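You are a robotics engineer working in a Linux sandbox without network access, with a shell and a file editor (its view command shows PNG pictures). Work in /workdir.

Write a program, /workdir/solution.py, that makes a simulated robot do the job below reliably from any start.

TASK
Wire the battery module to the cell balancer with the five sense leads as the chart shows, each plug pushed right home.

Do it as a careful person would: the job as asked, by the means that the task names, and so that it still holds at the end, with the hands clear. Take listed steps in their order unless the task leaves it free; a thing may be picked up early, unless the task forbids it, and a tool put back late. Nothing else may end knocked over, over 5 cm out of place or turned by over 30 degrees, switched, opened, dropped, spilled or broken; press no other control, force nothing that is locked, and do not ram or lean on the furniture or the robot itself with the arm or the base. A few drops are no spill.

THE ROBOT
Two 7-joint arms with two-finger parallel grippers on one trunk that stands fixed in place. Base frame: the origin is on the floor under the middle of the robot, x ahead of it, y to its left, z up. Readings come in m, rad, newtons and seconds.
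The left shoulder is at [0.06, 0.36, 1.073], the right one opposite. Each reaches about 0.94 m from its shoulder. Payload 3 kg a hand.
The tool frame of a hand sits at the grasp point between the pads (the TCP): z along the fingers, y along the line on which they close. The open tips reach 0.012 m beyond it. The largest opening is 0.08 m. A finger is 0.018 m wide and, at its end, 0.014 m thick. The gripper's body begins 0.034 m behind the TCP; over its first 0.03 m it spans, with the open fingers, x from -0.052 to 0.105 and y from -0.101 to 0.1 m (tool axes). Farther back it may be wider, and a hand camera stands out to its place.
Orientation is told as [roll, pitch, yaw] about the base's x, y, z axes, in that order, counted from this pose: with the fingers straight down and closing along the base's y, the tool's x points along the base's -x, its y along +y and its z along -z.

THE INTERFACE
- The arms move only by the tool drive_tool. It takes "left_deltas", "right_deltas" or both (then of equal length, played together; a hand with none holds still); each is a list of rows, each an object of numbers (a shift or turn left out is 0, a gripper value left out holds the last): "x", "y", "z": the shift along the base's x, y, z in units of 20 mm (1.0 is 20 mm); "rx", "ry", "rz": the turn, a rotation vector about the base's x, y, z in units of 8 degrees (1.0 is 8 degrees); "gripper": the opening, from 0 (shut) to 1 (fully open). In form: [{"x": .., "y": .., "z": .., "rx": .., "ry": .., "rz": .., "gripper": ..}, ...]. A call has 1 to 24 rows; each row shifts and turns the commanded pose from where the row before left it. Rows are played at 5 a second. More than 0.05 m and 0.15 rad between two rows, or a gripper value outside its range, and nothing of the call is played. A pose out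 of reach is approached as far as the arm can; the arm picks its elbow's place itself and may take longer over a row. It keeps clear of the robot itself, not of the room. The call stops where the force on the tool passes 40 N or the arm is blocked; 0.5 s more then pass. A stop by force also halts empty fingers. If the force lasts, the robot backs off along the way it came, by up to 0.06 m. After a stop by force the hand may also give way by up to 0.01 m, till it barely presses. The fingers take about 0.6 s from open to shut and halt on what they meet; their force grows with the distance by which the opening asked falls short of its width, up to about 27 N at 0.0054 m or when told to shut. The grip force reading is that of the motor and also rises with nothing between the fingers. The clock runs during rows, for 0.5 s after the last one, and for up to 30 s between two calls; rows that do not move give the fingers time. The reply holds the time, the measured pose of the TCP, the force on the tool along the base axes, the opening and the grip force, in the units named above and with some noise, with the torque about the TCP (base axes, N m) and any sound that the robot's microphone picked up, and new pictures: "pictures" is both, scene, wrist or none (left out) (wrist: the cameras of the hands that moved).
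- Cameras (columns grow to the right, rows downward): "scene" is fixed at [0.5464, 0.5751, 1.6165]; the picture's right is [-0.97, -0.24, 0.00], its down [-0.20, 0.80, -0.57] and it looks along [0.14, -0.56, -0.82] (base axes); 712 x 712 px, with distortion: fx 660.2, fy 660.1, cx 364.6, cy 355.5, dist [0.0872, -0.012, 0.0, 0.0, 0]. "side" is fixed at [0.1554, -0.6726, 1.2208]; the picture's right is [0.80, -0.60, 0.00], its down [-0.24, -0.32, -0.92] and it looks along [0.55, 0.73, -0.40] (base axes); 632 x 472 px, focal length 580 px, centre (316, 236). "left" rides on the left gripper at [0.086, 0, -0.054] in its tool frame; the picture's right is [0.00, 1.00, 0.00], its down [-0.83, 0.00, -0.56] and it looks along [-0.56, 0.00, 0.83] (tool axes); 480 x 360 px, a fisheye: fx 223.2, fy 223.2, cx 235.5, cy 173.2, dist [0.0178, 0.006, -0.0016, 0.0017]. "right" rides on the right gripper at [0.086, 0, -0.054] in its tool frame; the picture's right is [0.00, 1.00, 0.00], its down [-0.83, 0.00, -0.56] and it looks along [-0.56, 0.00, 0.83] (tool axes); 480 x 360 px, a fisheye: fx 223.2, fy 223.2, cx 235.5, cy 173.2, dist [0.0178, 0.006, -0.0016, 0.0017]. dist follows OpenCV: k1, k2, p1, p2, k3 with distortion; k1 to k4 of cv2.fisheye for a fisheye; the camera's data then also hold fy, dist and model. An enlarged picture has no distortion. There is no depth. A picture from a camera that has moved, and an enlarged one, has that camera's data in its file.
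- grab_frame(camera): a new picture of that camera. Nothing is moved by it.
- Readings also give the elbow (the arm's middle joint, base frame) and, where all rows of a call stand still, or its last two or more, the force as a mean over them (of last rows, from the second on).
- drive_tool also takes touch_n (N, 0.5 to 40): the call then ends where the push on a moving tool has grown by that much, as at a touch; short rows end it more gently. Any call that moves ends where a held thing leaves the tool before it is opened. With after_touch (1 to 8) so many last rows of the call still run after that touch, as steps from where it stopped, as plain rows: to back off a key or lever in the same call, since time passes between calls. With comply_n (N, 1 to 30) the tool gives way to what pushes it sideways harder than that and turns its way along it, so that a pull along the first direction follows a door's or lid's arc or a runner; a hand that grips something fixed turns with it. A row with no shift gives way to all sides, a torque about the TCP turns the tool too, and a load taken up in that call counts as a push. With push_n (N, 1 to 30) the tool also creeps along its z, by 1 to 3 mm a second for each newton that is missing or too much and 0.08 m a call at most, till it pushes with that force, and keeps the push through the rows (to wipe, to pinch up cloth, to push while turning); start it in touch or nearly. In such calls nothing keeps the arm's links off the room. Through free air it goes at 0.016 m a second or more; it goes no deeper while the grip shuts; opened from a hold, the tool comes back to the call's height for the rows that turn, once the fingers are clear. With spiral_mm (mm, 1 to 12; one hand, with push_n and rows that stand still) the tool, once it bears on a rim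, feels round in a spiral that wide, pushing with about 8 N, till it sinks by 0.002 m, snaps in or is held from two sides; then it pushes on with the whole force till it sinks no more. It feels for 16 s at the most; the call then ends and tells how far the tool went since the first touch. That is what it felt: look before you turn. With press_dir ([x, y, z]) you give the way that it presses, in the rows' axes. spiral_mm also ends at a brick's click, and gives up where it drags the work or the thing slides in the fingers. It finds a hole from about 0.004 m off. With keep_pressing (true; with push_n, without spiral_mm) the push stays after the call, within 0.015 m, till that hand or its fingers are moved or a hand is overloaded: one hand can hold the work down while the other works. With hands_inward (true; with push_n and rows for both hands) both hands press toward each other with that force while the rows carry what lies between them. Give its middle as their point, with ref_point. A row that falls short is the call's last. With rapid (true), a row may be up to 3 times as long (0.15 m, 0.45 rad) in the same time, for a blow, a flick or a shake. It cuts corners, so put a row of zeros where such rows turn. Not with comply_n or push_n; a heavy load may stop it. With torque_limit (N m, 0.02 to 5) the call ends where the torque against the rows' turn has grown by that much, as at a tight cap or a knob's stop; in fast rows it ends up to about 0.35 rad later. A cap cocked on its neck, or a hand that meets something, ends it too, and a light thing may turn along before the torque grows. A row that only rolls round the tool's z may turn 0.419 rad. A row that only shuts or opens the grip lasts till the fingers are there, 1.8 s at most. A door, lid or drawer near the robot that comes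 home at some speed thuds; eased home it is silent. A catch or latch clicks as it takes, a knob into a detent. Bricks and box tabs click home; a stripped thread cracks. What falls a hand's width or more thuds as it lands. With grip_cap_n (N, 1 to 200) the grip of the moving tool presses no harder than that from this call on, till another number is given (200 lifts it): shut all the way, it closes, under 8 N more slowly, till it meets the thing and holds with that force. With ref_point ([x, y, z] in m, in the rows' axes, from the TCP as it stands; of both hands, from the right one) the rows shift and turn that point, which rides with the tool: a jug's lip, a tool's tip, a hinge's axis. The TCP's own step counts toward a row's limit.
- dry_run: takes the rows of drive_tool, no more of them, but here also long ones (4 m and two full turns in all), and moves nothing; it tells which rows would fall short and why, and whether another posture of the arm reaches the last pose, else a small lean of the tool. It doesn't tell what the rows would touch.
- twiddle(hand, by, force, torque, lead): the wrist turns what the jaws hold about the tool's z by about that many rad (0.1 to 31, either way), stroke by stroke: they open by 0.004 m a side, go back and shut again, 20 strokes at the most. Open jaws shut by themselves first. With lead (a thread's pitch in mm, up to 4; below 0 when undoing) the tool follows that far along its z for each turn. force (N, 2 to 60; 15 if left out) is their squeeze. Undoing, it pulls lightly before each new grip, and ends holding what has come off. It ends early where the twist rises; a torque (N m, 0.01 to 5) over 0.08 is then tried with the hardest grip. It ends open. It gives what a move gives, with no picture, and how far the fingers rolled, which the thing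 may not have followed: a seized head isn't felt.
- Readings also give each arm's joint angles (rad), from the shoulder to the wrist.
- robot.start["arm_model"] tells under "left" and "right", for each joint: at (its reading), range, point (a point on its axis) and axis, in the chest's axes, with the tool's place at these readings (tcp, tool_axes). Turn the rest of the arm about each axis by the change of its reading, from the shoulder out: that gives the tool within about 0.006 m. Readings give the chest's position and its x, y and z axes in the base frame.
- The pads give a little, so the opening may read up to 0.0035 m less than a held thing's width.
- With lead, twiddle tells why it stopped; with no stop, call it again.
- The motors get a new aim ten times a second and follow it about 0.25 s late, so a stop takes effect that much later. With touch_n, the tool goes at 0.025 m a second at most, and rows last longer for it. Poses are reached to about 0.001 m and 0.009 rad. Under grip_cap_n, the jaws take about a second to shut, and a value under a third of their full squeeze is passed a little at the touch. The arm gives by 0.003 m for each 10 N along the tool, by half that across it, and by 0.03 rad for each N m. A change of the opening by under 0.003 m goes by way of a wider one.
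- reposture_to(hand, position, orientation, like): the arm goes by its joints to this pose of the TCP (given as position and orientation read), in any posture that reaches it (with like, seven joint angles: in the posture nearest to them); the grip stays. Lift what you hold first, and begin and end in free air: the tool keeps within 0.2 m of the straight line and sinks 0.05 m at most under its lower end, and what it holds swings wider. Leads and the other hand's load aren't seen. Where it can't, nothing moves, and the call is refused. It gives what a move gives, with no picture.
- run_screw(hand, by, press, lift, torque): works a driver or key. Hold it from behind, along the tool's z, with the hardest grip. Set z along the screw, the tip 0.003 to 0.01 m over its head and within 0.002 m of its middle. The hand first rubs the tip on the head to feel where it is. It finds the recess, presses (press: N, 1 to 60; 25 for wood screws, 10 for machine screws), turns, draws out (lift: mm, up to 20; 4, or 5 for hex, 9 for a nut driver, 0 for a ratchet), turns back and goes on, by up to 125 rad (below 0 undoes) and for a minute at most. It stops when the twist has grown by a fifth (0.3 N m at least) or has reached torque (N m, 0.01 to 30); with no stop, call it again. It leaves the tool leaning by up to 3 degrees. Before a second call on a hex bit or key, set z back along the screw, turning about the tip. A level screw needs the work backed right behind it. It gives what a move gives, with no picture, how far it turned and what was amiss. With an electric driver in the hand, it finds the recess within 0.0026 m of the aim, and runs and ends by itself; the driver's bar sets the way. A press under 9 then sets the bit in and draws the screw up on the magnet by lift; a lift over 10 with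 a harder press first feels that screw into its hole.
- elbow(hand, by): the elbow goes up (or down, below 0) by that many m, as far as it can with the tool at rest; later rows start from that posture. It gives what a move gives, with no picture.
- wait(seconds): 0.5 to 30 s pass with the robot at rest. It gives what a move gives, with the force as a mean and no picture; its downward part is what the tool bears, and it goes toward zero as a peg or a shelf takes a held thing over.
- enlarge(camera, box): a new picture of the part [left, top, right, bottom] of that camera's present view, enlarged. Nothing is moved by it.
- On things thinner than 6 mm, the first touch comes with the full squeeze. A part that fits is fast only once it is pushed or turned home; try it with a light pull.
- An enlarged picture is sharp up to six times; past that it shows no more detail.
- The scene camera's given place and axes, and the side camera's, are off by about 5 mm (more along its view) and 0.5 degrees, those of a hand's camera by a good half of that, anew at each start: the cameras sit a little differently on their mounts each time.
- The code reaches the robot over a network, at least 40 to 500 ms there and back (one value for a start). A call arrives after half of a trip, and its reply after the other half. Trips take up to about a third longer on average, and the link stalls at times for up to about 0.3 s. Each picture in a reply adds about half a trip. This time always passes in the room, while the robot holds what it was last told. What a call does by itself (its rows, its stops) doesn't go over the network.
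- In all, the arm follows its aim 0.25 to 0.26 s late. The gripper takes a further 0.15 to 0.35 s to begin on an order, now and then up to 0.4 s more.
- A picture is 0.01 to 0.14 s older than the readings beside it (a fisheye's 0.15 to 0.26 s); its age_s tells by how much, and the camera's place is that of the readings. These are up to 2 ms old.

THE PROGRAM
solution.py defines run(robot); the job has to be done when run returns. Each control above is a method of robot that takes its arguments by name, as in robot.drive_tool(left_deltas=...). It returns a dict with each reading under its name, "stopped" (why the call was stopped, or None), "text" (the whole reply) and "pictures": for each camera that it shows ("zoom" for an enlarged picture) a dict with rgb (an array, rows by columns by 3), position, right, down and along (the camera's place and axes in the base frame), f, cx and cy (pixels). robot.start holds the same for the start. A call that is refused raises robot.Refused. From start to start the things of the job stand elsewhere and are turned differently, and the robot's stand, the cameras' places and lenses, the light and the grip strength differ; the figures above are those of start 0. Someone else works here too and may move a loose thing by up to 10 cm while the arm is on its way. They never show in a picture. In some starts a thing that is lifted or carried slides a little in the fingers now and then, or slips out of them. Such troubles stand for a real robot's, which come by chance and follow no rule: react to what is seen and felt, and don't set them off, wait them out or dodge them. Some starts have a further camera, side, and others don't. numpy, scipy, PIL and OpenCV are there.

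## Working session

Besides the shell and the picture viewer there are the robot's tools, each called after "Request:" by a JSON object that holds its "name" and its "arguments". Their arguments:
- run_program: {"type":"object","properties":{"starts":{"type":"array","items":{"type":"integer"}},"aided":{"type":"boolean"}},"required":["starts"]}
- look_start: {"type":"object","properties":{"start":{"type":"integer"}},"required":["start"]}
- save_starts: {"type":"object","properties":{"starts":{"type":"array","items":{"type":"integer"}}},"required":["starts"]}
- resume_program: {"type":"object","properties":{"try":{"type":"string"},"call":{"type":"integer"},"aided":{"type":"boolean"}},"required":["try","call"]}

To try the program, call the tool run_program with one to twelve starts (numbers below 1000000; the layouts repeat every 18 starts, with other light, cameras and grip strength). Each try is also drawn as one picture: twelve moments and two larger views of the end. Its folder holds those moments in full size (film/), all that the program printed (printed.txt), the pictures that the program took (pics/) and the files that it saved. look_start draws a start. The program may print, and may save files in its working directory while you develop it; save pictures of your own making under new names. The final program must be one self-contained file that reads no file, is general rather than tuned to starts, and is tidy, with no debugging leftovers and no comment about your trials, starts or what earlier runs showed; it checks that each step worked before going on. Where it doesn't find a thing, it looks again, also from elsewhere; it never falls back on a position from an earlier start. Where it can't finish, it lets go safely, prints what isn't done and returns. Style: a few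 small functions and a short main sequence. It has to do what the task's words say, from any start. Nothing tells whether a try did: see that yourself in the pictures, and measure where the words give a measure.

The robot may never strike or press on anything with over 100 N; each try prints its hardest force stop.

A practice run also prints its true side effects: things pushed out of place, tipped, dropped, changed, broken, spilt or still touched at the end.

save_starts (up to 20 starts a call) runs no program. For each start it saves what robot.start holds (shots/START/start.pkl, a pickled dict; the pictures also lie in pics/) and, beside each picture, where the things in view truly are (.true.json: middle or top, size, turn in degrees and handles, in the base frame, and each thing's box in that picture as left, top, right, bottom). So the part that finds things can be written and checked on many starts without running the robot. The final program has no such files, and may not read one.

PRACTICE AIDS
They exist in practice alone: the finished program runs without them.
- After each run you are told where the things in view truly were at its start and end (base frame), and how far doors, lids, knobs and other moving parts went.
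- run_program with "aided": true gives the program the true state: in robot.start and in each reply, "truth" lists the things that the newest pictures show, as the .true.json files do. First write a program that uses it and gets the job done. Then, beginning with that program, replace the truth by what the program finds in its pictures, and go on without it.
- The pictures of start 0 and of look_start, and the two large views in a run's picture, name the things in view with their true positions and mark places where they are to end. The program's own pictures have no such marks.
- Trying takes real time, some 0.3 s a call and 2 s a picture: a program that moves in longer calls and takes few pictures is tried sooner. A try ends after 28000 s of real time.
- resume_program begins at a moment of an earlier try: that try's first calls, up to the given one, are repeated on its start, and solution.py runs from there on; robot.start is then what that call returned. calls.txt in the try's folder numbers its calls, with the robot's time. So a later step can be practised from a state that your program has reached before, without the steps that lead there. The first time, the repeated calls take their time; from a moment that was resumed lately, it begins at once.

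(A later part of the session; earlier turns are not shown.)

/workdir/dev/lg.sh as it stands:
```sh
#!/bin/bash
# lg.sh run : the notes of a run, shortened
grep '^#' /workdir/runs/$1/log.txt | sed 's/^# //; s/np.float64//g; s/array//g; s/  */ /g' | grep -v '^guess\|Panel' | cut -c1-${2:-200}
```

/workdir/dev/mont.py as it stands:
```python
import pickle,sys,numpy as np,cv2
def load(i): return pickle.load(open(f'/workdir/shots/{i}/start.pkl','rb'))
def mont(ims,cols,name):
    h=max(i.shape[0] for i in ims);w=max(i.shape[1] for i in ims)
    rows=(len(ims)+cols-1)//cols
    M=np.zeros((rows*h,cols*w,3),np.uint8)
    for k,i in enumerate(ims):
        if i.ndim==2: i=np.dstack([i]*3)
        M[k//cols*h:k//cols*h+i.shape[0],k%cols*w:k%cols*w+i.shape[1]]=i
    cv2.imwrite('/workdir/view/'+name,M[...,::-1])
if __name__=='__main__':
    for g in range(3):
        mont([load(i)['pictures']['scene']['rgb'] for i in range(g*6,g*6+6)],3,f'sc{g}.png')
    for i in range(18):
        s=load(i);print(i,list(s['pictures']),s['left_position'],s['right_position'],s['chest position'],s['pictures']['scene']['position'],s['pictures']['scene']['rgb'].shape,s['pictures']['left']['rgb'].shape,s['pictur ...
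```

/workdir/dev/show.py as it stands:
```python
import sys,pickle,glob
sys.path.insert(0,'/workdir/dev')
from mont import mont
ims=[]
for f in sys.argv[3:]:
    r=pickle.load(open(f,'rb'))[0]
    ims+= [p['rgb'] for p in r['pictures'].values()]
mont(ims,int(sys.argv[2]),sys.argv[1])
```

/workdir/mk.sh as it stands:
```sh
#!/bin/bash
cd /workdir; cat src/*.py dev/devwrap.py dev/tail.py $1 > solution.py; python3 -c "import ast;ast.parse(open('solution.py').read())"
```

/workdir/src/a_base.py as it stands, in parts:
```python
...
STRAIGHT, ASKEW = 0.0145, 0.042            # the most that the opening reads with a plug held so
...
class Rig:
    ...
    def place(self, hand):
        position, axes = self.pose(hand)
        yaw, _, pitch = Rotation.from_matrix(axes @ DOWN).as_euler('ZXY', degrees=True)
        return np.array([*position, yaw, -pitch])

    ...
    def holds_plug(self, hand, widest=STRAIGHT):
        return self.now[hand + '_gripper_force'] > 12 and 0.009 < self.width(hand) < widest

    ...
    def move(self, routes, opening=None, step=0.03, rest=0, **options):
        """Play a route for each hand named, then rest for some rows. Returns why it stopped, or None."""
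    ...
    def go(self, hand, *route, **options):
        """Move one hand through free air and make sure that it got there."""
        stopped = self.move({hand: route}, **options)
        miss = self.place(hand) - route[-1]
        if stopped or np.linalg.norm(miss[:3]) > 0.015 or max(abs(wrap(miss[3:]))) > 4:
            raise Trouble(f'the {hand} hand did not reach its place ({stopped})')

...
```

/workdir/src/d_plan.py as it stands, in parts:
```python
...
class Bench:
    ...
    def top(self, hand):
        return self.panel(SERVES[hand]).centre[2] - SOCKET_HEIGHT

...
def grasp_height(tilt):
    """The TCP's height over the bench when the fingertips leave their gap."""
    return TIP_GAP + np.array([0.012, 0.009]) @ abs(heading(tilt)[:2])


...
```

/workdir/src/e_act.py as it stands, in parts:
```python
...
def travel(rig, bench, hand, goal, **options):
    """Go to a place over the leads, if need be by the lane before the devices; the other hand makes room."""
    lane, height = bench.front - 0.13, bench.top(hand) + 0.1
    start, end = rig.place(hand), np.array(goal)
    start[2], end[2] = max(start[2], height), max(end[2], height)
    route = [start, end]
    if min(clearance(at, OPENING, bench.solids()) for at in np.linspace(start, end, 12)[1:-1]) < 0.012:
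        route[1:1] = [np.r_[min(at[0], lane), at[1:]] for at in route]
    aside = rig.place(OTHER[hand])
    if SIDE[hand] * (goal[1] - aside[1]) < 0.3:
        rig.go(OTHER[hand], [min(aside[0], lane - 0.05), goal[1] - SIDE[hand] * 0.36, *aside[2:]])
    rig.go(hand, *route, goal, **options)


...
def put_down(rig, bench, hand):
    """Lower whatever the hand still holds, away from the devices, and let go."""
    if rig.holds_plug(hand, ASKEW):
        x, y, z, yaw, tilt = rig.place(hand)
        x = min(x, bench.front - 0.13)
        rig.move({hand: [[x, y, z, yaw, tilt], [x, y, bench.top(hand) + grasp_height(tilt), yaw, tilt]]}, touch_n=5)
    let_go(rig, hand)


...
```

View /workdir/view/a.png

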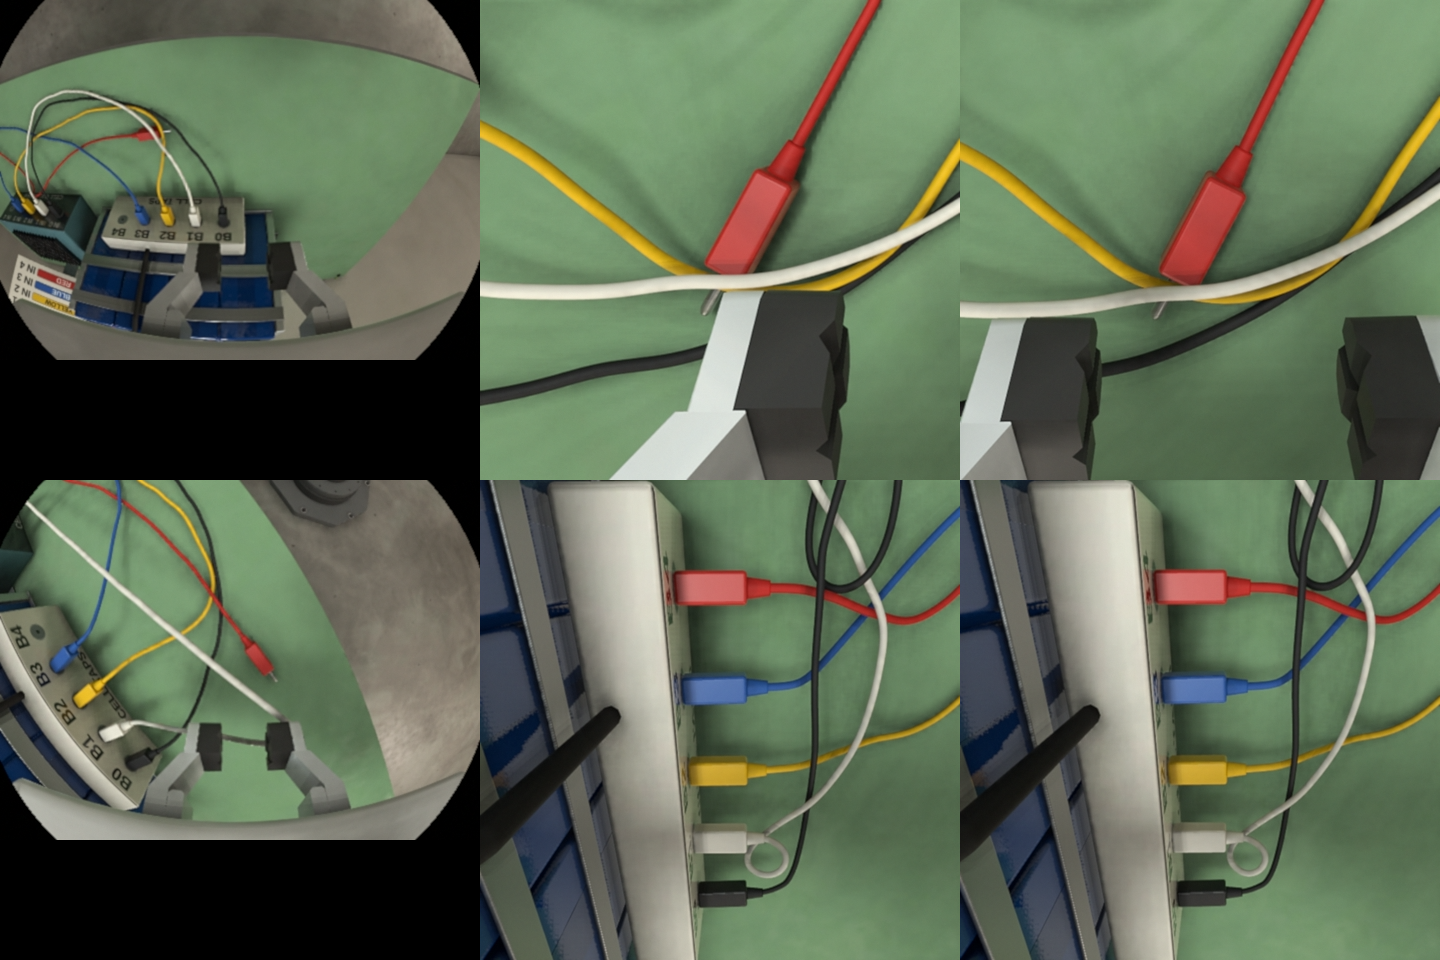

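```bash
cd /workdir; n=$(grep -m1 'passed its limit at [4-9]' runs/021_start257/log.txt | cut -d' ' -f1); grep -n 'passed its limit' runs/021_start257/log.txt | cut -c1-60; grep -v '^# \(fit\|guess\|held\|ends\)' runs/021_start257/log.txt | grep -B14 -A8 -m1 'passed its limit at 60' | sed 's/ q \[[^]]*\]//' | cut -c1-170
```

```text
489:380 852.3 drive r 9 [0.6411, -0.0662, 0.8351] [0.0, -0.5
490:# TROUBLE the right hand did not reach its place (stoppe
493:383 857.7 drive r 5 [0.6402, -0.0697, 0.8723] [-1.3, -0.
494:# TROUBLE the right hand did not reach its place (stoppe
367 828.4 drive l 1 [0.7591, 0.1446, 0.8022] [-0.2, -16.6, 0.3] F [-0.3, -1.0, -0.5] w 0.0221
368 829.6 drive l 2 [0.7666, 0.1458, 0.8569] [0.0, -18.0, 0.1] F [-0.4, -0.5, -0.7] w 0.0221
369 832.2 drive l 8 [0.5912, 0.3245, 0.9324] [0.2, -10.2, 0.0] F [0.2, -0.5, 0.6] w 0.0221
370 grab_frame left None
371 grab_frame right None
# STEP ('balancer', 4) plug_in right (15, 18.0, -0.005)
372 839.0 drive r 9 [0.5973, -0.0406, 0.8686] [0.0, -10.3, -48.4] F [-0.5, 1.3, -0.4] w 0.0293
373 enlarge right [230, 58, 364, 193]
374 841.8 drive r 6 [0.6413, 0.0007, 0.8383] [0.2, -18.2, -48.5] F [-0.6, -0.2, 0.0] w 0.0293
375 enlarge right [142, 50, 310, 218]
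376 844.6 drive r 3 [0.6423, 0.0002, 0.7761] [0.2, -18.6, -45.4] F [1.2, 0.1, -0.5] w 0.0355
377 846.2 drive r 1 [0.6428, 0.0007, 0.759] [0.2, -18.6, -45.4] F [0.2, 0.2, -0.2] w 0.0355
378 847.7 drive r 1 [0.6428, 0.0008, 0.7592] [0.2, -18.6, -45.4] F [0.9, -0.2, 0.0] w 0.0113
379 849.0 drive r 2 [0.6371, 0.0101, 0.8182] [0.1, -18.6, -45.5] F [1.2, -0.4, -0.9] w 0.0113
380 852.3 drive r 9 [0.6411, -0.0662, 0.8351] [0.0, -0.5, -16.5] F [7.3, 12.0, -4.9] w 0.0027 stops so far: 1, the hardest at 60 N stopped in row 7 (right hand): the forc
# TROUBLE the right hand did not reach its place (stopped in row 7 (right hand): the force on the tool passed its limit at 60 N (the readings are from after the stop); th
381 854.2 drive r 1 [0.6415, -0.0657, 0.8352] [0.0, -0.5, -16.6] F [0.4, 2.0, -0.8] w 0.0222 stops so far: 1, the hardest at 60 N
382 856.3 drive r 2 [0.6448, -0.065, 0.8757] [-1.0, 0.0, -17.0] F [18.7, 15.8, -21.4] w 0.0261 stops so far: 1, the hardest at 60 N
383 857.7 drive r 5 [0.6402, -0.0697, 0.8723] [-1.3, -0.5, -15.6] F [9.0, 6.5, -10.2] w 0.0431 stops so far: 2, the hardest at 60 N stopped in row 3 (right hand): the for
# TROUBLE the right hand did not reach its place (stopped in row 3 (right hand): the force on the tool passed its limit at 55 N (the readings are from after the stop); th
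384 grab_frame left None
385 grab_frame right None
# STEP ('balancer', 4) plug_in right (-15, 18.0, -0.005)
```

```bash
cd /workdir; python3 dev/show.py a.png 2 runs/021_start257/p{371,373,375,385}.pkl
```

```text
(no output)
```

View /workdir/view/a.png

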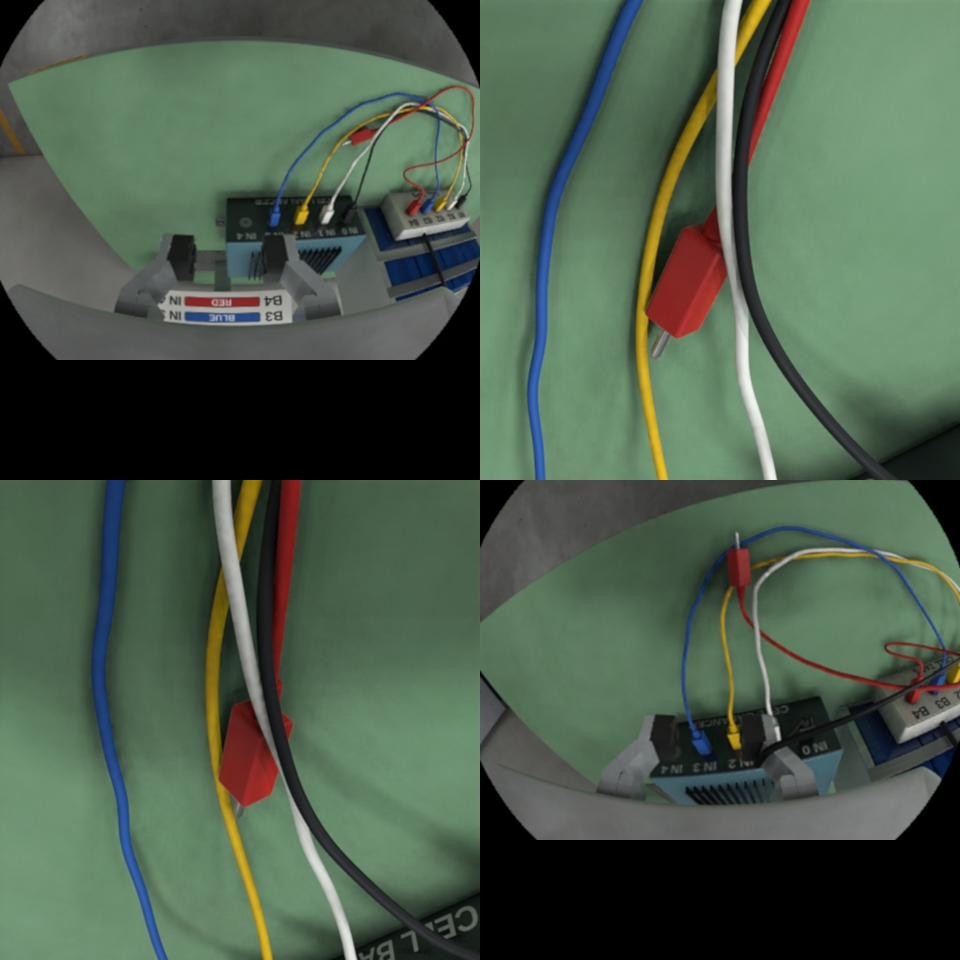

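```bash
cd /workdir; cp -r src src_v5; python3 - <<'E'
p='src/e_act.py'; s=open(p).read()
s=s.replace('''    """Go to a place over the leads, if need be by the lane before the devices; the other hand makes room."""
    lane, height = bench.front - 0.13, bench.top(hand) + 0.1
    start, end = rig.place(hand), np.array(goal)
''','''    """Go to a place over the leads, if need be by the lane before the devices; the other hand makes room.
    From low down it goes slowly, as the loop of a plugged lead may have caught on the hand."""
    lane, height = bench.front - 0.13, bench.top(hand) + 0.1
    start, end = rig.place(hand), np.array(goal)
    step = 0.012 if bench.home and start[2] < height + 0.05 else 0.03
''')
s=s.replace("    rig.go(hand, *route, goal, **options)","    rig.go(hand, *route, goal, step=step, **options)")
s=s.replace('''    """Lower whatever the hand still holds, away from the devices, and let go."""
    if rig.holds_plug(hand, ASKEW):
        x, y, z, yaw, tilt = rig.place(hand)
        x = min(x, bench.front - 0.13)
        rig.move({hand: [[x, y, z, yaw, tilt], [x, y, bench.top(hand) + grasp_height(tilt), yaw, tilt]]}, touch_n=5)
''','''    """Give way to a lead that pulls, lower whatever the hand still holds, away from the devices, and let go."""
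    (x, y, z, yaw, tilt), pull = rig.place(hand), rig.now[hand + '_contact_force'][1]
    if abs(pull) > 5 and x < bench.front - 0.08:
        y += np.copysign(0.07, pull)
        rig.move({hand: [[x, y, z, yaw, tilt]]}, step=0.012)
    if rig.holds_plug(hand, ASKEW):
        x = min(x, bench.front - 0.13)
        rig.move({hand: [[x, y, z, yaw, tilt], [x, y, bench.top(hand) + grasp_height(tilt), yaw, tilt]]}, touch_n=5)
''')
open(p,'w').write(s)
E
grep -v '^# \(fit\|guess\|held\|ends\)' runs/023_start314/log.txt | grep -B5 -A2 'TROUBLE the plug is not' | sed 's/ q \[[^]]*\]//' | cut -c1-150; grep -v '^# \(fit\|guess\|held\|ends\)' runs/023_start305/log.txt | grep -B5 -A2 'TROUBLE the plug is not' | sed 's/ q \[[^]]*\]//' | cut -c1-150; dev/lg.sh 023_start314 220 | grep 'STEP\|TROUB\|ends' | tail -32
```

```text
356 767.5 drive l 6 [0.6427, 0.6733, 0.7767] [0.0, -18.8, 81.0] F [0.3, -0.3, 0.0] w 0.028
357 768.8 drive l 1 [0.6431, 0.6733, 0.7588] [0.0, -18.8, 81.0] F [0.7, 0.3, -0.4] w 0.028
358 770.1 drive l 1 [0.6431, 0.6733, 0.7588] [0.0, -18.8, 81.0] F [-0.4, 1.0, 0.9] w 0.0173
359 771.4 drive l 3 [0.6409, 0.6613, 0.8181] [0.1, -18.8, 81.0] F [0.2, -0.3, 0.0] w 0.0172
360 774.7 drive l 13 [0.6336, 0.455, 0.8398] [0.1, 12.0, -0.2] F [0.5, -0.4, -0.3] w 0.0173
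# TROUBLE the plug is not in the fingers as it should be
361 778.8 drive l 4 [0.6339, 0.4557, 0.7659] [0.1, 12.0, -0.6] F [0.4, -0.7, 0.0] w 0.0172 stopped in row 4 (left hand): the force on the tool changed
362 780.1 drive l 1 [0.6335, 0.4567, 0.766] [0.1, 12.0, -0.6] F [0.1, 0.5, 0.6] w 0.0277
--
398 854.1 drive l 6 [0.596, 0.1805, 0.777] [0.1, -24.7, -70.4] F [-0.6, -0.1, -0.4] w 0.0341
399 855.5 drive l 1 [0.5959, 0.1807, 0.7591] [0.1, -24.6, -70.3] F [-0.3, 0.1, -0.9] w 0.0341
400 856.8 drive l 1 [0.5964, 0.1805, 0.7598] [0.2, -24.7, -70.4] F [2.3, -0.2, 2.1] w 0.0174
401 858.0 drive l 3 [0.5947, 0.1926, 0.8198] [0.1, -24.6, -70.3] F [0.4, -0.6, -0.2] w 0.0168
402 861.2 drive l 12 [0.6326, 0.154, 0.8409] [-0.2, 11.9, -0.2] F [-0.6, 0.2, 0.2] w 0.0169
# TROUBLE the plug is not in the fingers as it should be
403 865.2 drive l 4 [0.6329, 0.1541, 0.7691] [-0.2, 11.9, -0.3] F [-0.8, 0.5, -1.1] w 0.017 stopped in row 4 (left hand): the force on the tool change
404 866.5 drive l 1 [0.6328, 0.154, 0.7693] [-0.2, 11.9, -0.3] F [-0.5, -0.2, 0.2] w 0.0281
104 218.1 drive l 2 [0.6445, 0.3188, 0.7772] [0.0, -17.4, 83.1] F [0.9, 0.1, 0.3] w 0.0262
105 219.5 drive l 1 [0.6444, 0.3191, 0.759] [0.0, -17.4, 83.1] F [0.3, 0.9, -0.4] w 0.0262
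106 220.8 drive l 1 [0.6444, 0.3191, 0.7593] [0.0, -17.4, 83.1] F [-0.6, -0.5, 1.9] w 0.016
107 222.2 drive l 3 [0.642, 0.3063, 0.8197] [0.1, -17.4, 83.1] F [0.3, 0.5, -0.7] w 0.016
108 225.6 drive l 13 [0.6314, 0.3352, 0.8418] [0.0, 11.9, 0.4] F [-0.3, -0.5, -0.7] w 0.016
# TROUBLE the plug is not in the fingers as it should be
109 229.9 drive l 4 [0.6303, 0.3336, 0.7661] [0.0, 11.9, 0.4] F [0.3, 0.3, -0.6] w 0.0114 stopped in row 4 (left hand): the force on the tool changed 
110 231.6 drive l 1 [0.6305, 0.3335, 0.7663] [0.0, 11.9, 0.4] F [0.5, -1.1, -0.4] w 0.0221
ends m0(165,169,90)0 b0(116,-64,-78)0 m1(130,152,84)0 b1(188,-85,-94)0 m2(108,-11,68)15 m3(171,162,95)0 b3(132,-74,-84)0 b4(195,-49,-110)15
STEP ('module', 2) plug_in left (15, 18.0, -0.005)
ends m0(165,169,89)0 b0(115,-65,-81)0/0.25 m1(129,151,84)0 b1(188,-85,-93)0 m3(171,162,96)0 b3(132,-74,-84)0 b4(195,-49,-112)15
STEP ('module', 3) plug_in left (0, 18.0, -0.005)
TROUBLE a lead lies over the plug
ends m0(165,170,90)0 b0(115,-64,-80)0/0.18 m1(129,152,84)0 b1(188,-85,-94)0 m3(171,162,96)15 b3(132,-74,-85)0 b4(195,-49,-112)15
STEP ('module', 0) plug_in left (0, 18.0, -0.005)
ends b0(114,-65,-79)0/0.18 m1(129,152,84)0 b1(189,-85,-93)0 m3(170,163,92)15 b3(132,-74,-84)0 b4(195,-49,-112)15
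STEP ('module', 1) plug_in left (0, 18.0, -0.005)
ends b0(114,-64,-80)0/0.18 b1(188,-83,-94)0 m3(171,162,87)15 b3(132,-74,-85)0 b4(195,-49,-112)15
STEP ('balancer', 3) plug_in right (0, 18.0, -0.005)
ends b0(113,-65,-82)0/0.21 b1(189,-83,-93)0 m3(170,160,90)15 b4(195,-49,-113)15
STEP ('balancer', 4) plug_in right (15, 18.0, -0.005)
ends b0(113,-66,-82)0/0.18 b1(189,-83,-94)0 m3(171,160,90)15
STEP ('balancer', 1) plug_in left (0, 18.0, -0.005)
ends b0(113,-68,-81)28/0.12 m3(171,157,90)15
STEP ('balancer', 0) plug_in left (28, 18.0, -0.005)
TROUBLE a lead lies over the plug
ends m3(171,156,89)15
STEP ('module', 3) plug_in left (15, 18.0, -0.005)
ends
STEP ('module', 0) haul left (0, 18.0, -0.005)
ends m0(128,221,84)0 b0(181,20,-97)0
STEP ('module', 0) plug_in left (0, 18.0, -0.005)
TROUBLE the plug is not in the fingers as it should be
ends m0(141,-2,44)15 b0(177,19,-88)15
STEP ('module', 0) plug_in left (15, 18.0, -0.005)
ends b0(177,21,-86)15
STEP ('balancer', 0) plug_in left (15, 18.0, -0.005)
TROUBLE the plug is not in the fingers as it should be
ends b0(142,-8,-18)-15/0.05
STEP ('balancer', 0) plug_in left (-15, 18.0, -0.005)
```

```bash
cd /workdir; ./mk.sh
```

```text
(no output)
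```

Request:
{"name": "run_program", "arguments": {"starts": [315,323,324,325,326,327,328,329,330,331,332,333]}}

```text
start 315: the program ran to its end; ended at 651 s after 300 calls; force stops 0; side effects: none; picture: runs/024_start315/film.png
truly, at the start (base frame, m): black sense lead middle [0.64, 0.174, 0.742]; black plug middle [0.642, 0.444, 0.747], turned 179.0 degrees; black plug middle [0.634, -0.096, 0.747], turned -175.0 degrees; white sense lead middle [0.603, 0.213, 0.742]; white plug middle [0.607, 0.485, 0.747], turned 179.0 degrees; white plug middle [0.599, -0.059, 0.747], turned 179.0 degrees; yellow sense lead middle [0.716, 0.207, 0.743]; yellow plug middle [0.708, 0.479, 0.747], turned -178.0 degrees; yellow plug middle [0.722, -0.065, 0.747], turned -179.0 degrees; blue sense lead middle [0.639, 0.028, 0.743]; blue plug middle [0.623, 0.293, 0.747], turned 166.0 degrees; blue plug middle [0.66, -0.242, 0.747], turned -176.0 degrees; red sense lead middle [0.712, 0.05, 0.742]; red plug middle [0.677, 0.32, 0.747], turned -173.0 degrees; red plug middle [0.747, -0.219, 0.747], turned -173.0 degrees; wiring chart middle [1.043, -0.104, 0.902], turned -117.0 degrees
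truly, at the end (base frame, m): black sense lead middle [0.652, 0.176, 0.758]; black plug middle [0.76, 0.355, 0.79], turned 90.0 degrees; black plug middle [0.76, 0.055, 0.79], turned -90.0 degrees; white sense lead middle [0.64, 0.178, 0.761]; white plug middle [0.76, 0.315, 0.79], turned 90.0 degrees; white plug middle [0.76, 0.015, 0.79], turned -90.0 degrees; yellow sense lead middle [0.642, 0.124, 0.758]; yellow plug middle [0.76, 0.275, 0.79], turned 90.0 degrees; yellow plug middle [0.76, -0.025, 0.79], turned -90.0 degrees; blue sense lead middle [0.648, 0.068, 0.756]; blue plug middle [0.76, 0.235, 0.79], turned 90.0 degrees; blue plug middle [0.76, -0.065, 0.79], turned -90.0 degrees; red sense lead middle [0.638, 0.056, 0.777]; red plug middle [0.76, 0.195, 0.79], turned 90.0 degrees; red plug middle [0.76, -0.105, 0.79], turned -91.0 degrees
All five leads are plugged in.
{'shift': 4, 'plug_in': 11, 'trouble': 1}

start 323: the program ran to its end; ended at 631 s after 291 calls; force stops 0; side effects: none; picture: runs/024_start323/film.png
truly, at the start (base frame, m): black sense lead middle [0.645, 0.266, 0.742]; black plug middle [0.635, 0.538, 0.747], turned -178.0 degrees; black plug middle [0.655, -0.006, 0.747], turned -178.0 degrees; white sense lead middle [0.576, 0.313, 0.742]; white plug middle [0.586, 0.585, 0.747], turned 178.0 degrees; white plug middle [0.566, 0.041, 0.747], turned 178.0 degrees; yellow sense lead middle [0.714, 0.271, 0.742]; yellow plug middle [0.706, 0.543, 0.747], turned -174.0 degrees; yellow plug middle [0.722, 0.0, 0.747], turned -178.0 degrees; blue sense lead middle [0.676, 0.116, 0.742]; blue plug middle [0.669, 0.388, 0.747], turned -179.0 degrees; blue plug middle [0.683, -0.155, 0.747], turned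 -179.0 degrees; red sense lead middle [0.73, 0.14, 0.744]; red plug middle [0.648, 0.396, 0.748], turned -155.0 degrees; red plug middle [0.771, -0.128, 0.747], turned -172.0 degrees
truly, at the end (base frame, m): black sense lead middle [0.659, 0.275, 0.757]; black plug middle [0.76, 0.455, 0.79], turned 90.0 degrees; black plug middle [0.76, 0.155, 0.79], turned -90.0 degrees; white sense lead middle [0.637, 0.263, 0.76]; white plug middle [0.76, 0.415, 0.79], turned 90.0 degrees; white plug middle [0.76, 0.115, 0.79], turned -90.0 degrees; yellow sense lead middle [0.678, 0.218, 0.78]; yellow plug middle [0.76, 0.375, 0.79], turned 90.0 degrees; yellow plug middle [0.76, 0.075, 0.79], turned -90.0 degrees; blue sense lead middle [0.651, 0.157, 0.757]; blue plug middle [0.76, 0.335, 0.79], turned 90.0 degrees; blue plug middle [0.76, 0.035, 0.79], turned -90.0 degrees; red sense lead middle [0.66, 0.137, 0.758]; red plug middle [0.76, 0.295, 0.79], turned 90.0 degrees; red plug middle [0.76, -0.005, 0.79], turned -90.0 degrees
All five leads are plugged in.
{'shift': 3, 'haul': 1, 'plug_in': 10}

start 324: the program ran to its end; ended at 645 s after 307 calls; force stops 0; side effects: none; picture: runs/024_start324/film.png
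truly, at the start (base frame, m): black sense lead middle [0.662, 0.113, 0.743]; black plug middle [0.657, 0.384, 0.747], turned -178.0 degrees; black plug middle [0.722, -0.145, 0.752], turned -148.0 degrees; white sense lead middle [0.569, -0.017, 0.742]; white plug middle [0.562, 0.255, 0.747], turned -179.0 degrees; white plug middle [0.575, -0.289, 0.747], turned -179.0 degrees; yellow sense lead middle [0.726, 0.069, 0.742]; yellow plug middle [0.731, 0.341, 0.747], turned 179.0 degrees; yellow plug middle [0.72, -0.203, 0.747], turned 179.0 degrees; blue sense lead middle [0.663, -0.123, 0.742]; blue plug middle [0.625, 0.146, 0.747], turned -172.0 degrees; blue plug middle [0.701, -0.392, 0.747], turned -172.0 degrees; red sense lead middle [0.674, -0.02, 0.743]; red plug middle [0.693, 0.249, 0.747], turned 175.0 degrees; red plug middle [0.646, -0.288, 0.747], turned 175.0 degrees
truly, at the end (base frame, m): black sense lead middle [0.665, 0.078, 0.757]; black plug middle [0.76, 0.255, 0.79], turned 90.0 degrees; black plug middle [0.76, -0.045, 0.79], turned -90.0 degrees; white sense lead middle [0.641, 0.081, 0.759]; white plug middle [0.76, 0.215, 0.79], turned 90.0 degrees; white plug middle [0.76, -0.085, 0.79], turned -90.0 degrees; yellow sense lead middle [0.648, 0.049, 0.76]; yellow plug middle [0.76, 0.175, 0.79], turned 90.0 degrees; yellow plug middle [0.76, -0.125, 0.79], turned -90.0 degrees; blue sense lead middle [0.653, -0.034, 0.779]; blue plug middle [0.76, 0.135, 0.79], turned -82.0 degrees; blue plug middle [0.76, -0.165, 0.79], turned -91.0 degrees; red sense lead middle [0.67, -0.023, 0.771]; red plug middle [0.76, 0.095, 0.79], turned 90.0 degrees; red plug middle [0.76, -0.205, 0.79], turned -91.0 degrees
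All five leads are plugged in.
{'shift': 4, 'plug_in': 11, 'trouble': 1}

start 325: the program ran to its end; ended at 614 s after 286 calls; force stops 0; side effects: none; picture: runs/024_start325/film.png
truly, at the start (base frame, m): black sense lead middle [0.713, 0.302, 0.742]; black plug middle [0.771, 0.567, 0.747], turned 168.0 degrees; black plug middle [0.655, 0.036, 0.747], turned 168.0 degrees; white sense lead middle [0.592, 0.32, 0.742]; white plug middle [0.593, 0.588, 0.747], turned -180.0 degrees; white plug middle [0.592, 0.061, 0.747], turned 155.0 degrees; yellow sense lead middle [0.757, 0.173, 0.742]; yellow plug middle [0.716, 0.441, 0.747], turned -164.0 degrees; yellow plug middle [0.776, -0.099, 0.747], turned -176.0 degrees; blue sense lead middle [0.568, 0.229, 0.743]; blue plug middle [0.613, 0.493, 0.747], turned 175.0 degrees; blue plug middle [0.566, -0.035, 0.747], turned 180.0 degrees; red sense lead middle [0.703, 0.057, 0.743]; red plug middle [0.708, 0.329, 0.747], turned -179.0 degrees; red plug middle [0.677, -0.213, 0.747], turned 173.0 degrees
truly, at the end (base frame, m): black sense lead middle [0.656, 0.302, 0.755]; black plug middle [0.76, 0.455, 0.79], turned 90.0 degrees; black plug middle [0.76, 0.155, 0.79], turned -90.0 degrees; white sense lead middle [0.64, 0.273, 0.758]; white plug middle [0.76, 0.415, 0.79], turned 90.0 degrees; white plug middle [0.76, 0.115, 0.79], turned -90.0 degrees; yellow sense lead middle [0.66, 0.196, 0.759]; yellow plug middle [0.76, 0.375, 0.79], turned 90.0 degrees; yellow plug middle [0.76, 0.075, 0.79], turned -131.0 degrees; blue sense lead middle [0.637, 0.185, 0.761]; blue plug middle [0.76, 0.335, 0.79], turned 90.0 degrees; blue plug middle [0.76, 0.035, 0.79],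 turned -90.0 degrees; red sense lead middle [0.658, 0.123, 0.759]; red plug middle [0.76, 0.295, 0.79], turned 90.0 degrees; red plug middle [0.76, -0.005, 0.79], turned -90.0 degrees
All five leads are plugged in.
{'shift': 4, 'plug_in': 10}

start 326: the program ran to its end; ended at 681 s after 313 calls; force stops 0; side effects: none; picture: runs/024_start326/film.png
truly, at the start (base frame, m): black sense lead middle [0.643, 0.287, 0.742]; black plug middle [0.626, 0.555, 0.747], turned 175.0 degrees; black plug middle [0.666, 0.017, 0.747], turned -176.0 degrees; white sense lead middle [0.65, 0.328, 0.743]; white plug middle [0.681, 0.597, 0.747], turned 170.0 degrees; white plug middle [0.593, 0.064, 0.749], turned 162.0 degrees; yellow sense lead middle [0.741, 0.315, 0.742]; yellow plug middle [0.77, 0.585, 0.747], turned 174.0 degrees; yellow plug middle [0.712, 0.045, 0.747], turned 174.0 degrees; blue sense lead middle [0.592, 0.229, 0.742]; blue plug middle [0.597, 0.5, 0.747], turned -179.0 degrees; blue plug middle [0.601, -0.041, 0.747], turned 176.0 degrees; red sense lead middle [0.697, 0.216, 0.742]; red plug middle [0.708, 0.487, 0.747], turned 178.0 degrees; red plug middle [0.686, -0.056, 0.747], turned 178.0 degrees
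truly, at the end (base frame, m): black sense lead middle [0.643, 0.286, 0.759]; black plug middle [0.76, 0.455, 0.79], turned 90.0 degrees; black plug middle [0.76, 0.155, 0.79], turned -90.0 degrees; white sense lead middle [0.642, 0.274, 0.761]; white plug middle [0.76, 0.415, 0.79], turned 90.0 degrees; white plug middle [0.76, 0.115, 0.79], turned -90.0 degrees; yellow sense lead middle [0.642, 0.242, 0.763]; yellow plug middle [0.76, 0.375, 0.79], turned 90.0 degrees; yellow plug middle [0.76, 0.075, 0.79], turned -67.0 degrees; blue sense lead middle [0.646, 0.196, 0.76]; blue plug middle [0.76, 0.335, 0.79], turned 90.0 degrees; blue plug middle [0.76, 0.035, 0.79], turned -90.0 degrees; red sense lead middle [0.645, 0.161, 0.757]; red plug middle [0.76, 0.295, 0.79], turned 90.0 degrees; red plug middle [0.76, -0.005, 0.79], turned -90.0 degrees
All five leads are plugged in.
{'shift': 5, 'plug_in': 10}

start 327: the program ran to its end; ended at 553 s after 255 calls; force stops 0; side effects: none; picture: runs/024_start327/film.png
truly, at the start (base frame, m): black sense lead middle [0.662, 0.159, 0.743]; black plug middle [0.684, 0.427, 0.747], turned 174.0 degrees; black plug middle [0.638, -0.109, 0.747], turned 176.0 degrees; white sense lead middle [0.615, 0.253, 0.742]; white plug middle [0.637, 0.524, 0.747], turned 175.0 degrees; white plug middle [0.592, -0.018, 0.747], turned 175.0 degrees; yellow sense lead middle [0.754, 0.091, 0.742]; yellow plug middle [0.74, 0.363, 0.747], turned -177.0 degrees; yellow plug middle [0.769, -0.18, 0.747], turned -177.0 degrees; blue sense lead middle [0.628, 0.084, 0.743]; blue plug middle [0.639, 0.355, 0.747], turned 178.0 degrees; blue plug middle [0.618, -0.186, 0.747], turned 172.0 degrees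; red sense lead middle [0.633, -0.008, 0.742]; red plug middle [0.69, 0.257, 0.747], turned 170.0 degrees; red plug middle [0.576, -0.274, 0.747], turned 168.0 degrees
truly, at the end (base frame, m): black sense lead middle [0.647, 0.176, 0.764]; black plug middle [0.76, 0.355, 0.79], turned 90.0 degrees; black plug middle [0.76, 0.055, 0.79], turned -90.0 degrees; white sense lead middle [0.639, 0.175, 0.761]; white plug middle [0.76, 0.315, 0.79], turned 90.0 degrees; white plug middle [0.76, 0.015, 0.79], turned -92.0 degrees; yellow sense lead middle [0.656, 0.095, 0.758]; yellow plug middle [0.76, 0.275, 0.79], turned -4.0 degrees; yellow plug middle [0.76, -0.025, 0.79], turned -90.0 degrees; blue sense lead middle [0.639, 0.081, 0.76]; blue plug middle [0.76, 0.235, 0.79], turned 90.0 degrees; blue plug middle [0.76, -0.065, 0.79], turned -90.0 degrees; red sense lead middle [0.641, 0.034, 0.758]; red plug middle [0.76, 0.195, 0.79], turned 90.0 degrees; red plug middle [0.76, -0.105, 0.79], turned -90.0 degrees
All five leads are plugged in.
{'shift': 2, 'haul': 1, 'plug_in': 10}

start 328: the program ran to its end; ended at 859 s after 392 calls; force stops 0; side effects: none; picture: runs/024_start328/film.png
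truly, at the start (base frame, m): black sense lead middle [0.76, 0.266, 0.742]; black plug middle [0.772, 0.537, 0.747], turned 177.0 degrees; black plug middle [0.747, -0.006, 0.747], turned 177.0 degrees; white sense lead middle [0.628, 0.211, 0.742]; white plug middle [0.622, 0.483, 0.747], turned -179.0 degrees; white plug middle [0.635, -0.061, 0.747], turned -179.0 degrees; yellow sense lead middle [0.723, 0.188, 0.742]; yellow plug middle [0.726, 0.458, 0.747], turned -179.0 degrees; yellow plug middle [0.722, -0.082, 0.747], turned 176.0 degrees; blue sense lead middle [0.704, 0.001, 0.744]; blue plug middle [0.746, 0.266, 0.747], turned -178.0 degrees; blue plug middle [0.655, -0.265, 0.747], turned 171.0 degrees; red sense lead middle [0.696, 0.033, 0.742]; red plug middle [0.699, 0.3, 0.747], turned -178.0 degrees; red plug middle [0.701, -0.235, 0.747], turned 179.0 degrees
truly, at the end (base frame, m): black sense lead middle [0.648, 0.231, 0.758]; black plug middle [0.76, 0.355, 0.79], turned 90.0 degrees; black plug middle [0.76, 0.055, 0.789], turned -90.0 degrees; white sense lead middle [0.637, 0.161, 0.762]; white plug middle [0.76, 0.315, 0.79], turned 90.0 degrees; white plug middle [0.76, 0.015, 0.79], turned -90.0 degrees; yellow sense lead middle [0.651, 0.153, 0.757]; yellow plug middle [0.76, 0.275, 0.79], turned 90.0 degrees; yellow plug middle [0.76, -0.025, 0.79], turned -90.0 degrees; blue sense lead middle [0.645, 0.103, 0.761]; blue plug middle [0.76, 0.235, 0.79], turned 90.0 degrees; blue plug middle [0.76, -0.065, 0.79], turned -90.0 degrees; red sense lead middle [0.639, 0.042, 0.758]; red plug middle [0.76, 0.195, 0.79], turned 90.0 degrees; red plug middle [0.76, -0.105, 0.79], turned -90.0 degrees
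All five leads are plugged in.
{'shift': 8, 'haul': 1, 'plug_in': 10, 'trouble': 1}

start 329: the program ran to its end; ended at 872 s after 363 calls; force stops 0; side effects: none; picture: runs/024_start329/film.png
truly, at the start (base frame, m): black sense lead middle [0.748, 0.225, 0.742]; black plug middle [0.753, 0.496, 0.747], turned 179.0 degrees; black plug middle [0.744, -0.047, 0.747], turned 179.0 degrees; white sense lead middle [0.652, 0.192, 0.742]; white plug middle [0.663, 0.464, 0.747], turned 177.0 degrees; white plug middle [0.657, -0.079, 0.747], turned -176.0 degrees; yellow sense lead middle [0.732, 0.143, 0.743]; yellow plug middle [0.74, 0.414, 0.747], turned 179.0 degrees; yellow plug middle [0.725, -0.129, 0.747], turned -174.0 degrees; blue sense lead middle [0.63, -0.004, 0.742]; blue plug middle [0.612, 0.267, 0.747], turned -176.0 degrees; blue plug middle [0.649, -0.275, 0.747], turned -176.0 degrees; red sense lead middle [0.729, -0.049, 0.742]; red plug middle [0.68, 0.218, 0.747], turned -169.0 degrees; red plug middle [0.78, -0.315, 0.747], turned -169.0 degrees
truly, at the end (base frame, m): black sense lead middle [0.651, 0.174, 0.758]; black plug middle [0.76, 0.305, 0.79], turned 90.0 degrees; black plug middle [0.76, 0.005, 0.79], turned 85.0 degrees; white sense lead middle [0.646, 0.128, 0.758]; white plug middle [0.76, 0.265, 0.79], turned 90.0 degrees; white plug middle [0.76, -0.035, 0.79], turned -90.0 degrees; yellow sense lead middle [0.65, 0.105, 0.759]; yellow plug middle [0.76, 0.225, 0.79], turned 90.0 degrees; yellow plug middle [0.76, -0.075, 0.79], turned 86.0 degrees; blue sense lead middle [0.648, 0.014, 0.756]; blue plug middle [0.76, 0.185, 0.79], turned 90.0 degrees; blue plug middle [0.76,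 -0.115, 0.79], turned -90.0 degrees; red sense lead middle [0.645, -0.025, 0.762]; red plug middle [0.76, 0.145, 0.79], turned 90.0 degrees; red plug middle [0.76, -0.155, 0.79], turned -142.0 degrees
All five leads are plugged in.
{'shift': 5, 'haul': 1, 'plug_in': 10}

start 330: the program ran to its end; ended at 879 s after 433 calls; force stops 1, the hardest at 52 N; side effects: none; picture: runs/024_start330/film.png
truly, at the start (base frame, m): black sense lead middle [0.731, 0.115, 0.742]; black plug middle [0.74, 0.387, 0.747], turned 178.0 degrees; black plug middle [0.722, -0.157, 0.747], turned 178.0 degrees; white sense lead middle [0.622, 0.258, 0.742]; white plug middle [0.644, 0.529, 0.747], turned 175.0 degrees; white plug middle [0.599, -0.013, 0.747], turned 175.0 degrees; yellow sense lead middle [0.711, 0.231, 0.742]; yellow plug middle [0.709, 0.503, 0.747], turned -180.0 degrees; yellow plug middle [0.713, -0.04, 0.747], turned -180.0 degrees; blue sense lead middle [0.57, 0.068, 0.742]; blue plug middle [0.569, 0.34, 0.747], turned -180.0 degrees; blue plug middle [0.571, -0.204, 0.747], turned -180.0 degrees; red sense lead middle [0.662, 0.017, 0.742]; red plug middle [0.695, 0.287, 0.747], turned 173.0 degrees; red plug middle [0.63, -0.253, 0.747], turned 173.0 degrees; wiring chart middle [1.046, -0.031, 0.902], turned -80.0 degrees
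truly, at the end (base frame, m): black sense lead middle [0.647, 0.226, 0.764]; black plug middle [0.76, 0.405, 0.79], turned 90.0 degrees; black plug middle [0.76, 0.105, 0.79], turned -90.0 degrees; white sense lead middle [0.638, 0.215, 0.76]; white plug middle [0.76, 0.365, 0.79], turned 90.0 degrees; white plug middle [0.76, 0.065, 0.79], turned -90.0 degrees; yellow sense lead middle [0.638, 0.176, 0.761]; yellow plug middle [0.76, 0.325, 0.79], turned 90.0 degrees; yellow plug middle [0.76, 0.025, 0.79], turned -90.0 degrees; blue sense lead middle [0.639, 0.136, 0.773]; blue plug middle [0.76, 0.285, 0.79], turned 90.0 degrees; blue plug middle [0.76, -0.015, 0.79], turned -90.0 degrees; red sense lead middle [0.648, 0.086, 0.769]; red plug middle [0.76, 0.245, 0.79], turned 91.0 degrees; red plug middle [0.76, -0.055, 0.79], turned -90.0 degrees
All five leads are plugged in.
{'shift': 3, 'haul': 2, 'plug_in': 16, 'trouble': 4, 'press': 1}

start 331: the program ran to its end; ended at 773 s after 325 calls; force stops 0; side effects: none; picture: runs/024_start331/film.png
truly, at the start (base frame, m): black sense lead middle [0.658, 0.272, 0.742]; black plug middle [0.656, 0.544, 0.747], turned -180.0 degrees; black plug middle [0.66, 0.0, 0.747], turned -180.0 degrees; white sense lead middle [0.581, 0.275, 0.742]; white plug middle [0.577, 0.546, 0.747], turned -179.0 degrees; white plug middle [0.585, 0.003, 0.747], turned -175.0 degrees; yellow sense lead middle [0.742, 0.269, 0.743]; yellow plug middle [0.777, 0.536, 0.747], turned 159.0 degrees; yellow plug middle [0.714, -0.001, 0.747], turned 172.0 degrees; blue sense lead middle [0.605, 0.153, 0.742]; blue plug middle [0.62, 0.425, 0.747], turned 177.0 degrees; blue plug middle [0.587,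 -0.118, 0.747], turned 175.0 degrees; red sense lead middle [0.713, 0.152, 0.742]; red plug middle [0.697, 0.423, 0.747], turned -177.0 degrees; red plug middle [0.729, -0.119, 0.747], turned -177.0 degrees
truly, at the end (base frame, m): black sense lead middle [0.658, 0.284, 0.756]; black plug middle [0.76, 0.455, 0.79], turned 90.0 degrees; black plug middle [0.76, 0.155, 0.79], turned -90.0 degrees; white sense lead middle [0.64, 0.27, 0.76]; white plug middle [0.76, 0.415, 0.79], turned 90.0 degrees; white plug middle [0.76, 0.115, 0.79], turned -90.0 degrees; yellow sense lead middle [0.644, 0.232, 0.758]; yellow plug middle [0.76, 0.375, 0.79], turned 90.0 degrees; yellow plug middle [0.76, 0.075, 0.79], turned -90.0 degrees; blue sense lead middle [0.648, 0.194, 0.76]; blue plug middle [0.76, 0.335, 0.79], turned 90.0 degrees; blue plug middle [0.76, 0.035, 0.79], turned -90.0 degrees; red sense lead middle [0.646, 0.119, 0.76]; red plug middle [0.76, 0.294, 0.79], turned 91.0 degrees; red plug middle [0.76, -0.005, 0.79], turned -90.0 degrees
All five leads are plugged in.
{'shift': 4, 'haul': 1, 'plug_in': 10, 'trouble': 2, 'press': 1}

start 332: the program ran to its end; ended at 700 s after 310 calls; force stops 0; side effects: none; picture: runs/024_start332/film.png
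truly, at the start (base frame, m): black sense lead middle [0.71, 0.349, 0.743]; black plug middle [0.754, 0.617, 0.747], turned 170.0 degrees; black plug middle [0.663, 0.081, 0.747], turned 171.0 degrees; white sense lead middle [0.613, 0.298, 0.742]; white plug middle [0.642, 0.568, 0.747], turned 174.0 degrees; white plug middle [0.585, 0.028, 0.747], turned 174.0 degrees; yellow sense lead middle [0.751, 0.266, 0.742]; yellow plug middle [0.777, 0.537, 0.747], turned 172.0 degrees; yellow plug middle [0.727, -0.004, 0.747], turned 175.0 degrees; blue sense lead middle [0.623, 0.23, 0.743]; blue plug middle [0.602, 0.5, 0.747], turned -177.0 degrees; blue plug middle [0.642, -0.041, 0.747], turned -176.0 degrees; red sense lead middle [0.692, 0.216, 0.742]; red plug middle [0.697, 0.484, 0.747], turned 178.0 degrees; red plug middle [0.688, -0.052, 0.747], turned 179.0 degrees
truly, at the end (base frame, m): black sense lead middle [0.64, 0.316, 0.758]; black plug middle [0.76, 0.455, 0.79], turned 90.0 degrees; black plug middle [0.76, 0.155, 0.79], turned -90.0 degrees; white sense lead middle [0.64, 0.279, 0.761]; white plug middle [0.76, 0.415, 0.79], turned 90.0 degrees; white plug middle [0.76, 0.115, 0.79], turned -90.0 degrees; yellow sense lead middle [0.644, 0.205, 0.758]; yellow plug middle [0.76, 0.375, 0.79], turned 96.0 degrees; yellow plug middle [0.76, 0.075, 0.79], turned -90.0 degrees; blue sense lead middle [0.64, 0.193, 0.761]; blue plug middle [0.76, 0.335, 0.79], turned 90.0 degrees; blue plug middle [0.76, 0.035, 0.79], turned -90.0 degrees; red sense lead middle [0.644, 0.17, 0.763]; red plug middle [0.76, 0.295, 0.79], turned 90.0 degrees; red plug middle [0.76, -0.005, 0.79], turned -145.0 degrees
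All five leads are plugged in.
{'shift': 3, 'haul': 1, 'plug_in': 10}

start 333: the program ran to its end; ended at 541 s after 268 calls; force stops 0; side effects: none; picture: runs/024_start333/film.png
truly, at the start (base frame, m): black sense lead middle [0.64, 0.174, 0.742]; black plug middle [0.642, 0.444, 0.747], turned 179.0 degrees; black plug middle [0.634, -0.096, 0.747], turned -175.0 degrees; white sense lead middle [0.603, 0.213, 0.742]; white plug middle [0.607, 0.485, 0.747], turned 179.0 degrees; white plug middle [0.599, -0.059, 0.747], turned 179.0 degrees; yellow sense lead middle [0.716, 0.207, 0.743]; yellow plug middle [0.708, 0.479, 0.747], turned -178.0 degrees; yellow plug middle [0.722, -0.065, 0.747], turned -179.0 degrees; blue sense lead middle [0.639, 0.028, 0.743]; blue plug middle [0.623, 0.293, 0.747], turned 166.0 degrees; blue plug middle [0.66, -0.242, 0.747], turned -176.0 degrees; red sense lead middle [0.712, 0.05, 0.742]; red plug middle [0.677, 0.32, 0.747], turned -173.0 degrees; red plug middle [0.747, -0.219, 0.747], turned -173.0 degrees
truly, at the end (base frame, m): black sense lead middle [0.647, 0.179, 0.761]; black plug middle [0.76, 0.355, 0.79], turned 90.0 degrees; black plug middle [0.76, 0.055, 0.79], turned -90.0 degrees; white sense lead middle [0.65, 0.191, 0.761]; white plug middle [0.76, 0.315, 0.79], turned 90.0 degrees; white plug middle [0.76, 0.015, 0.79], turned -90.0 degrees; yellow sense lead middle [0.645, 0.122, 0.757]; yellow plug middle [0.76, 0.275, 0.79], turned 90.0 degrees; yellow plug middle [0.76, -0.025, 0.79], turned -90.0 degrees; blue sense lead middle [0.652, 0.06, 0.758]; blue plug middle [0.76, 0.235, 0.79], turned 90.0 degrees; blue plug middle [0.76, -0.065, 0.79], turned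 -90.0 degrees; red sense lead middle [0.639, 0.057, 0.761]; red plug middle [0.76, 0.195, 0.79], turned 90.0 degrees; red plug middle [0.76, -0.105, 0.79], turned -90.0 degrees
All five leads are plugged in.
{'shift': 4, 'plug_in': 10}
```

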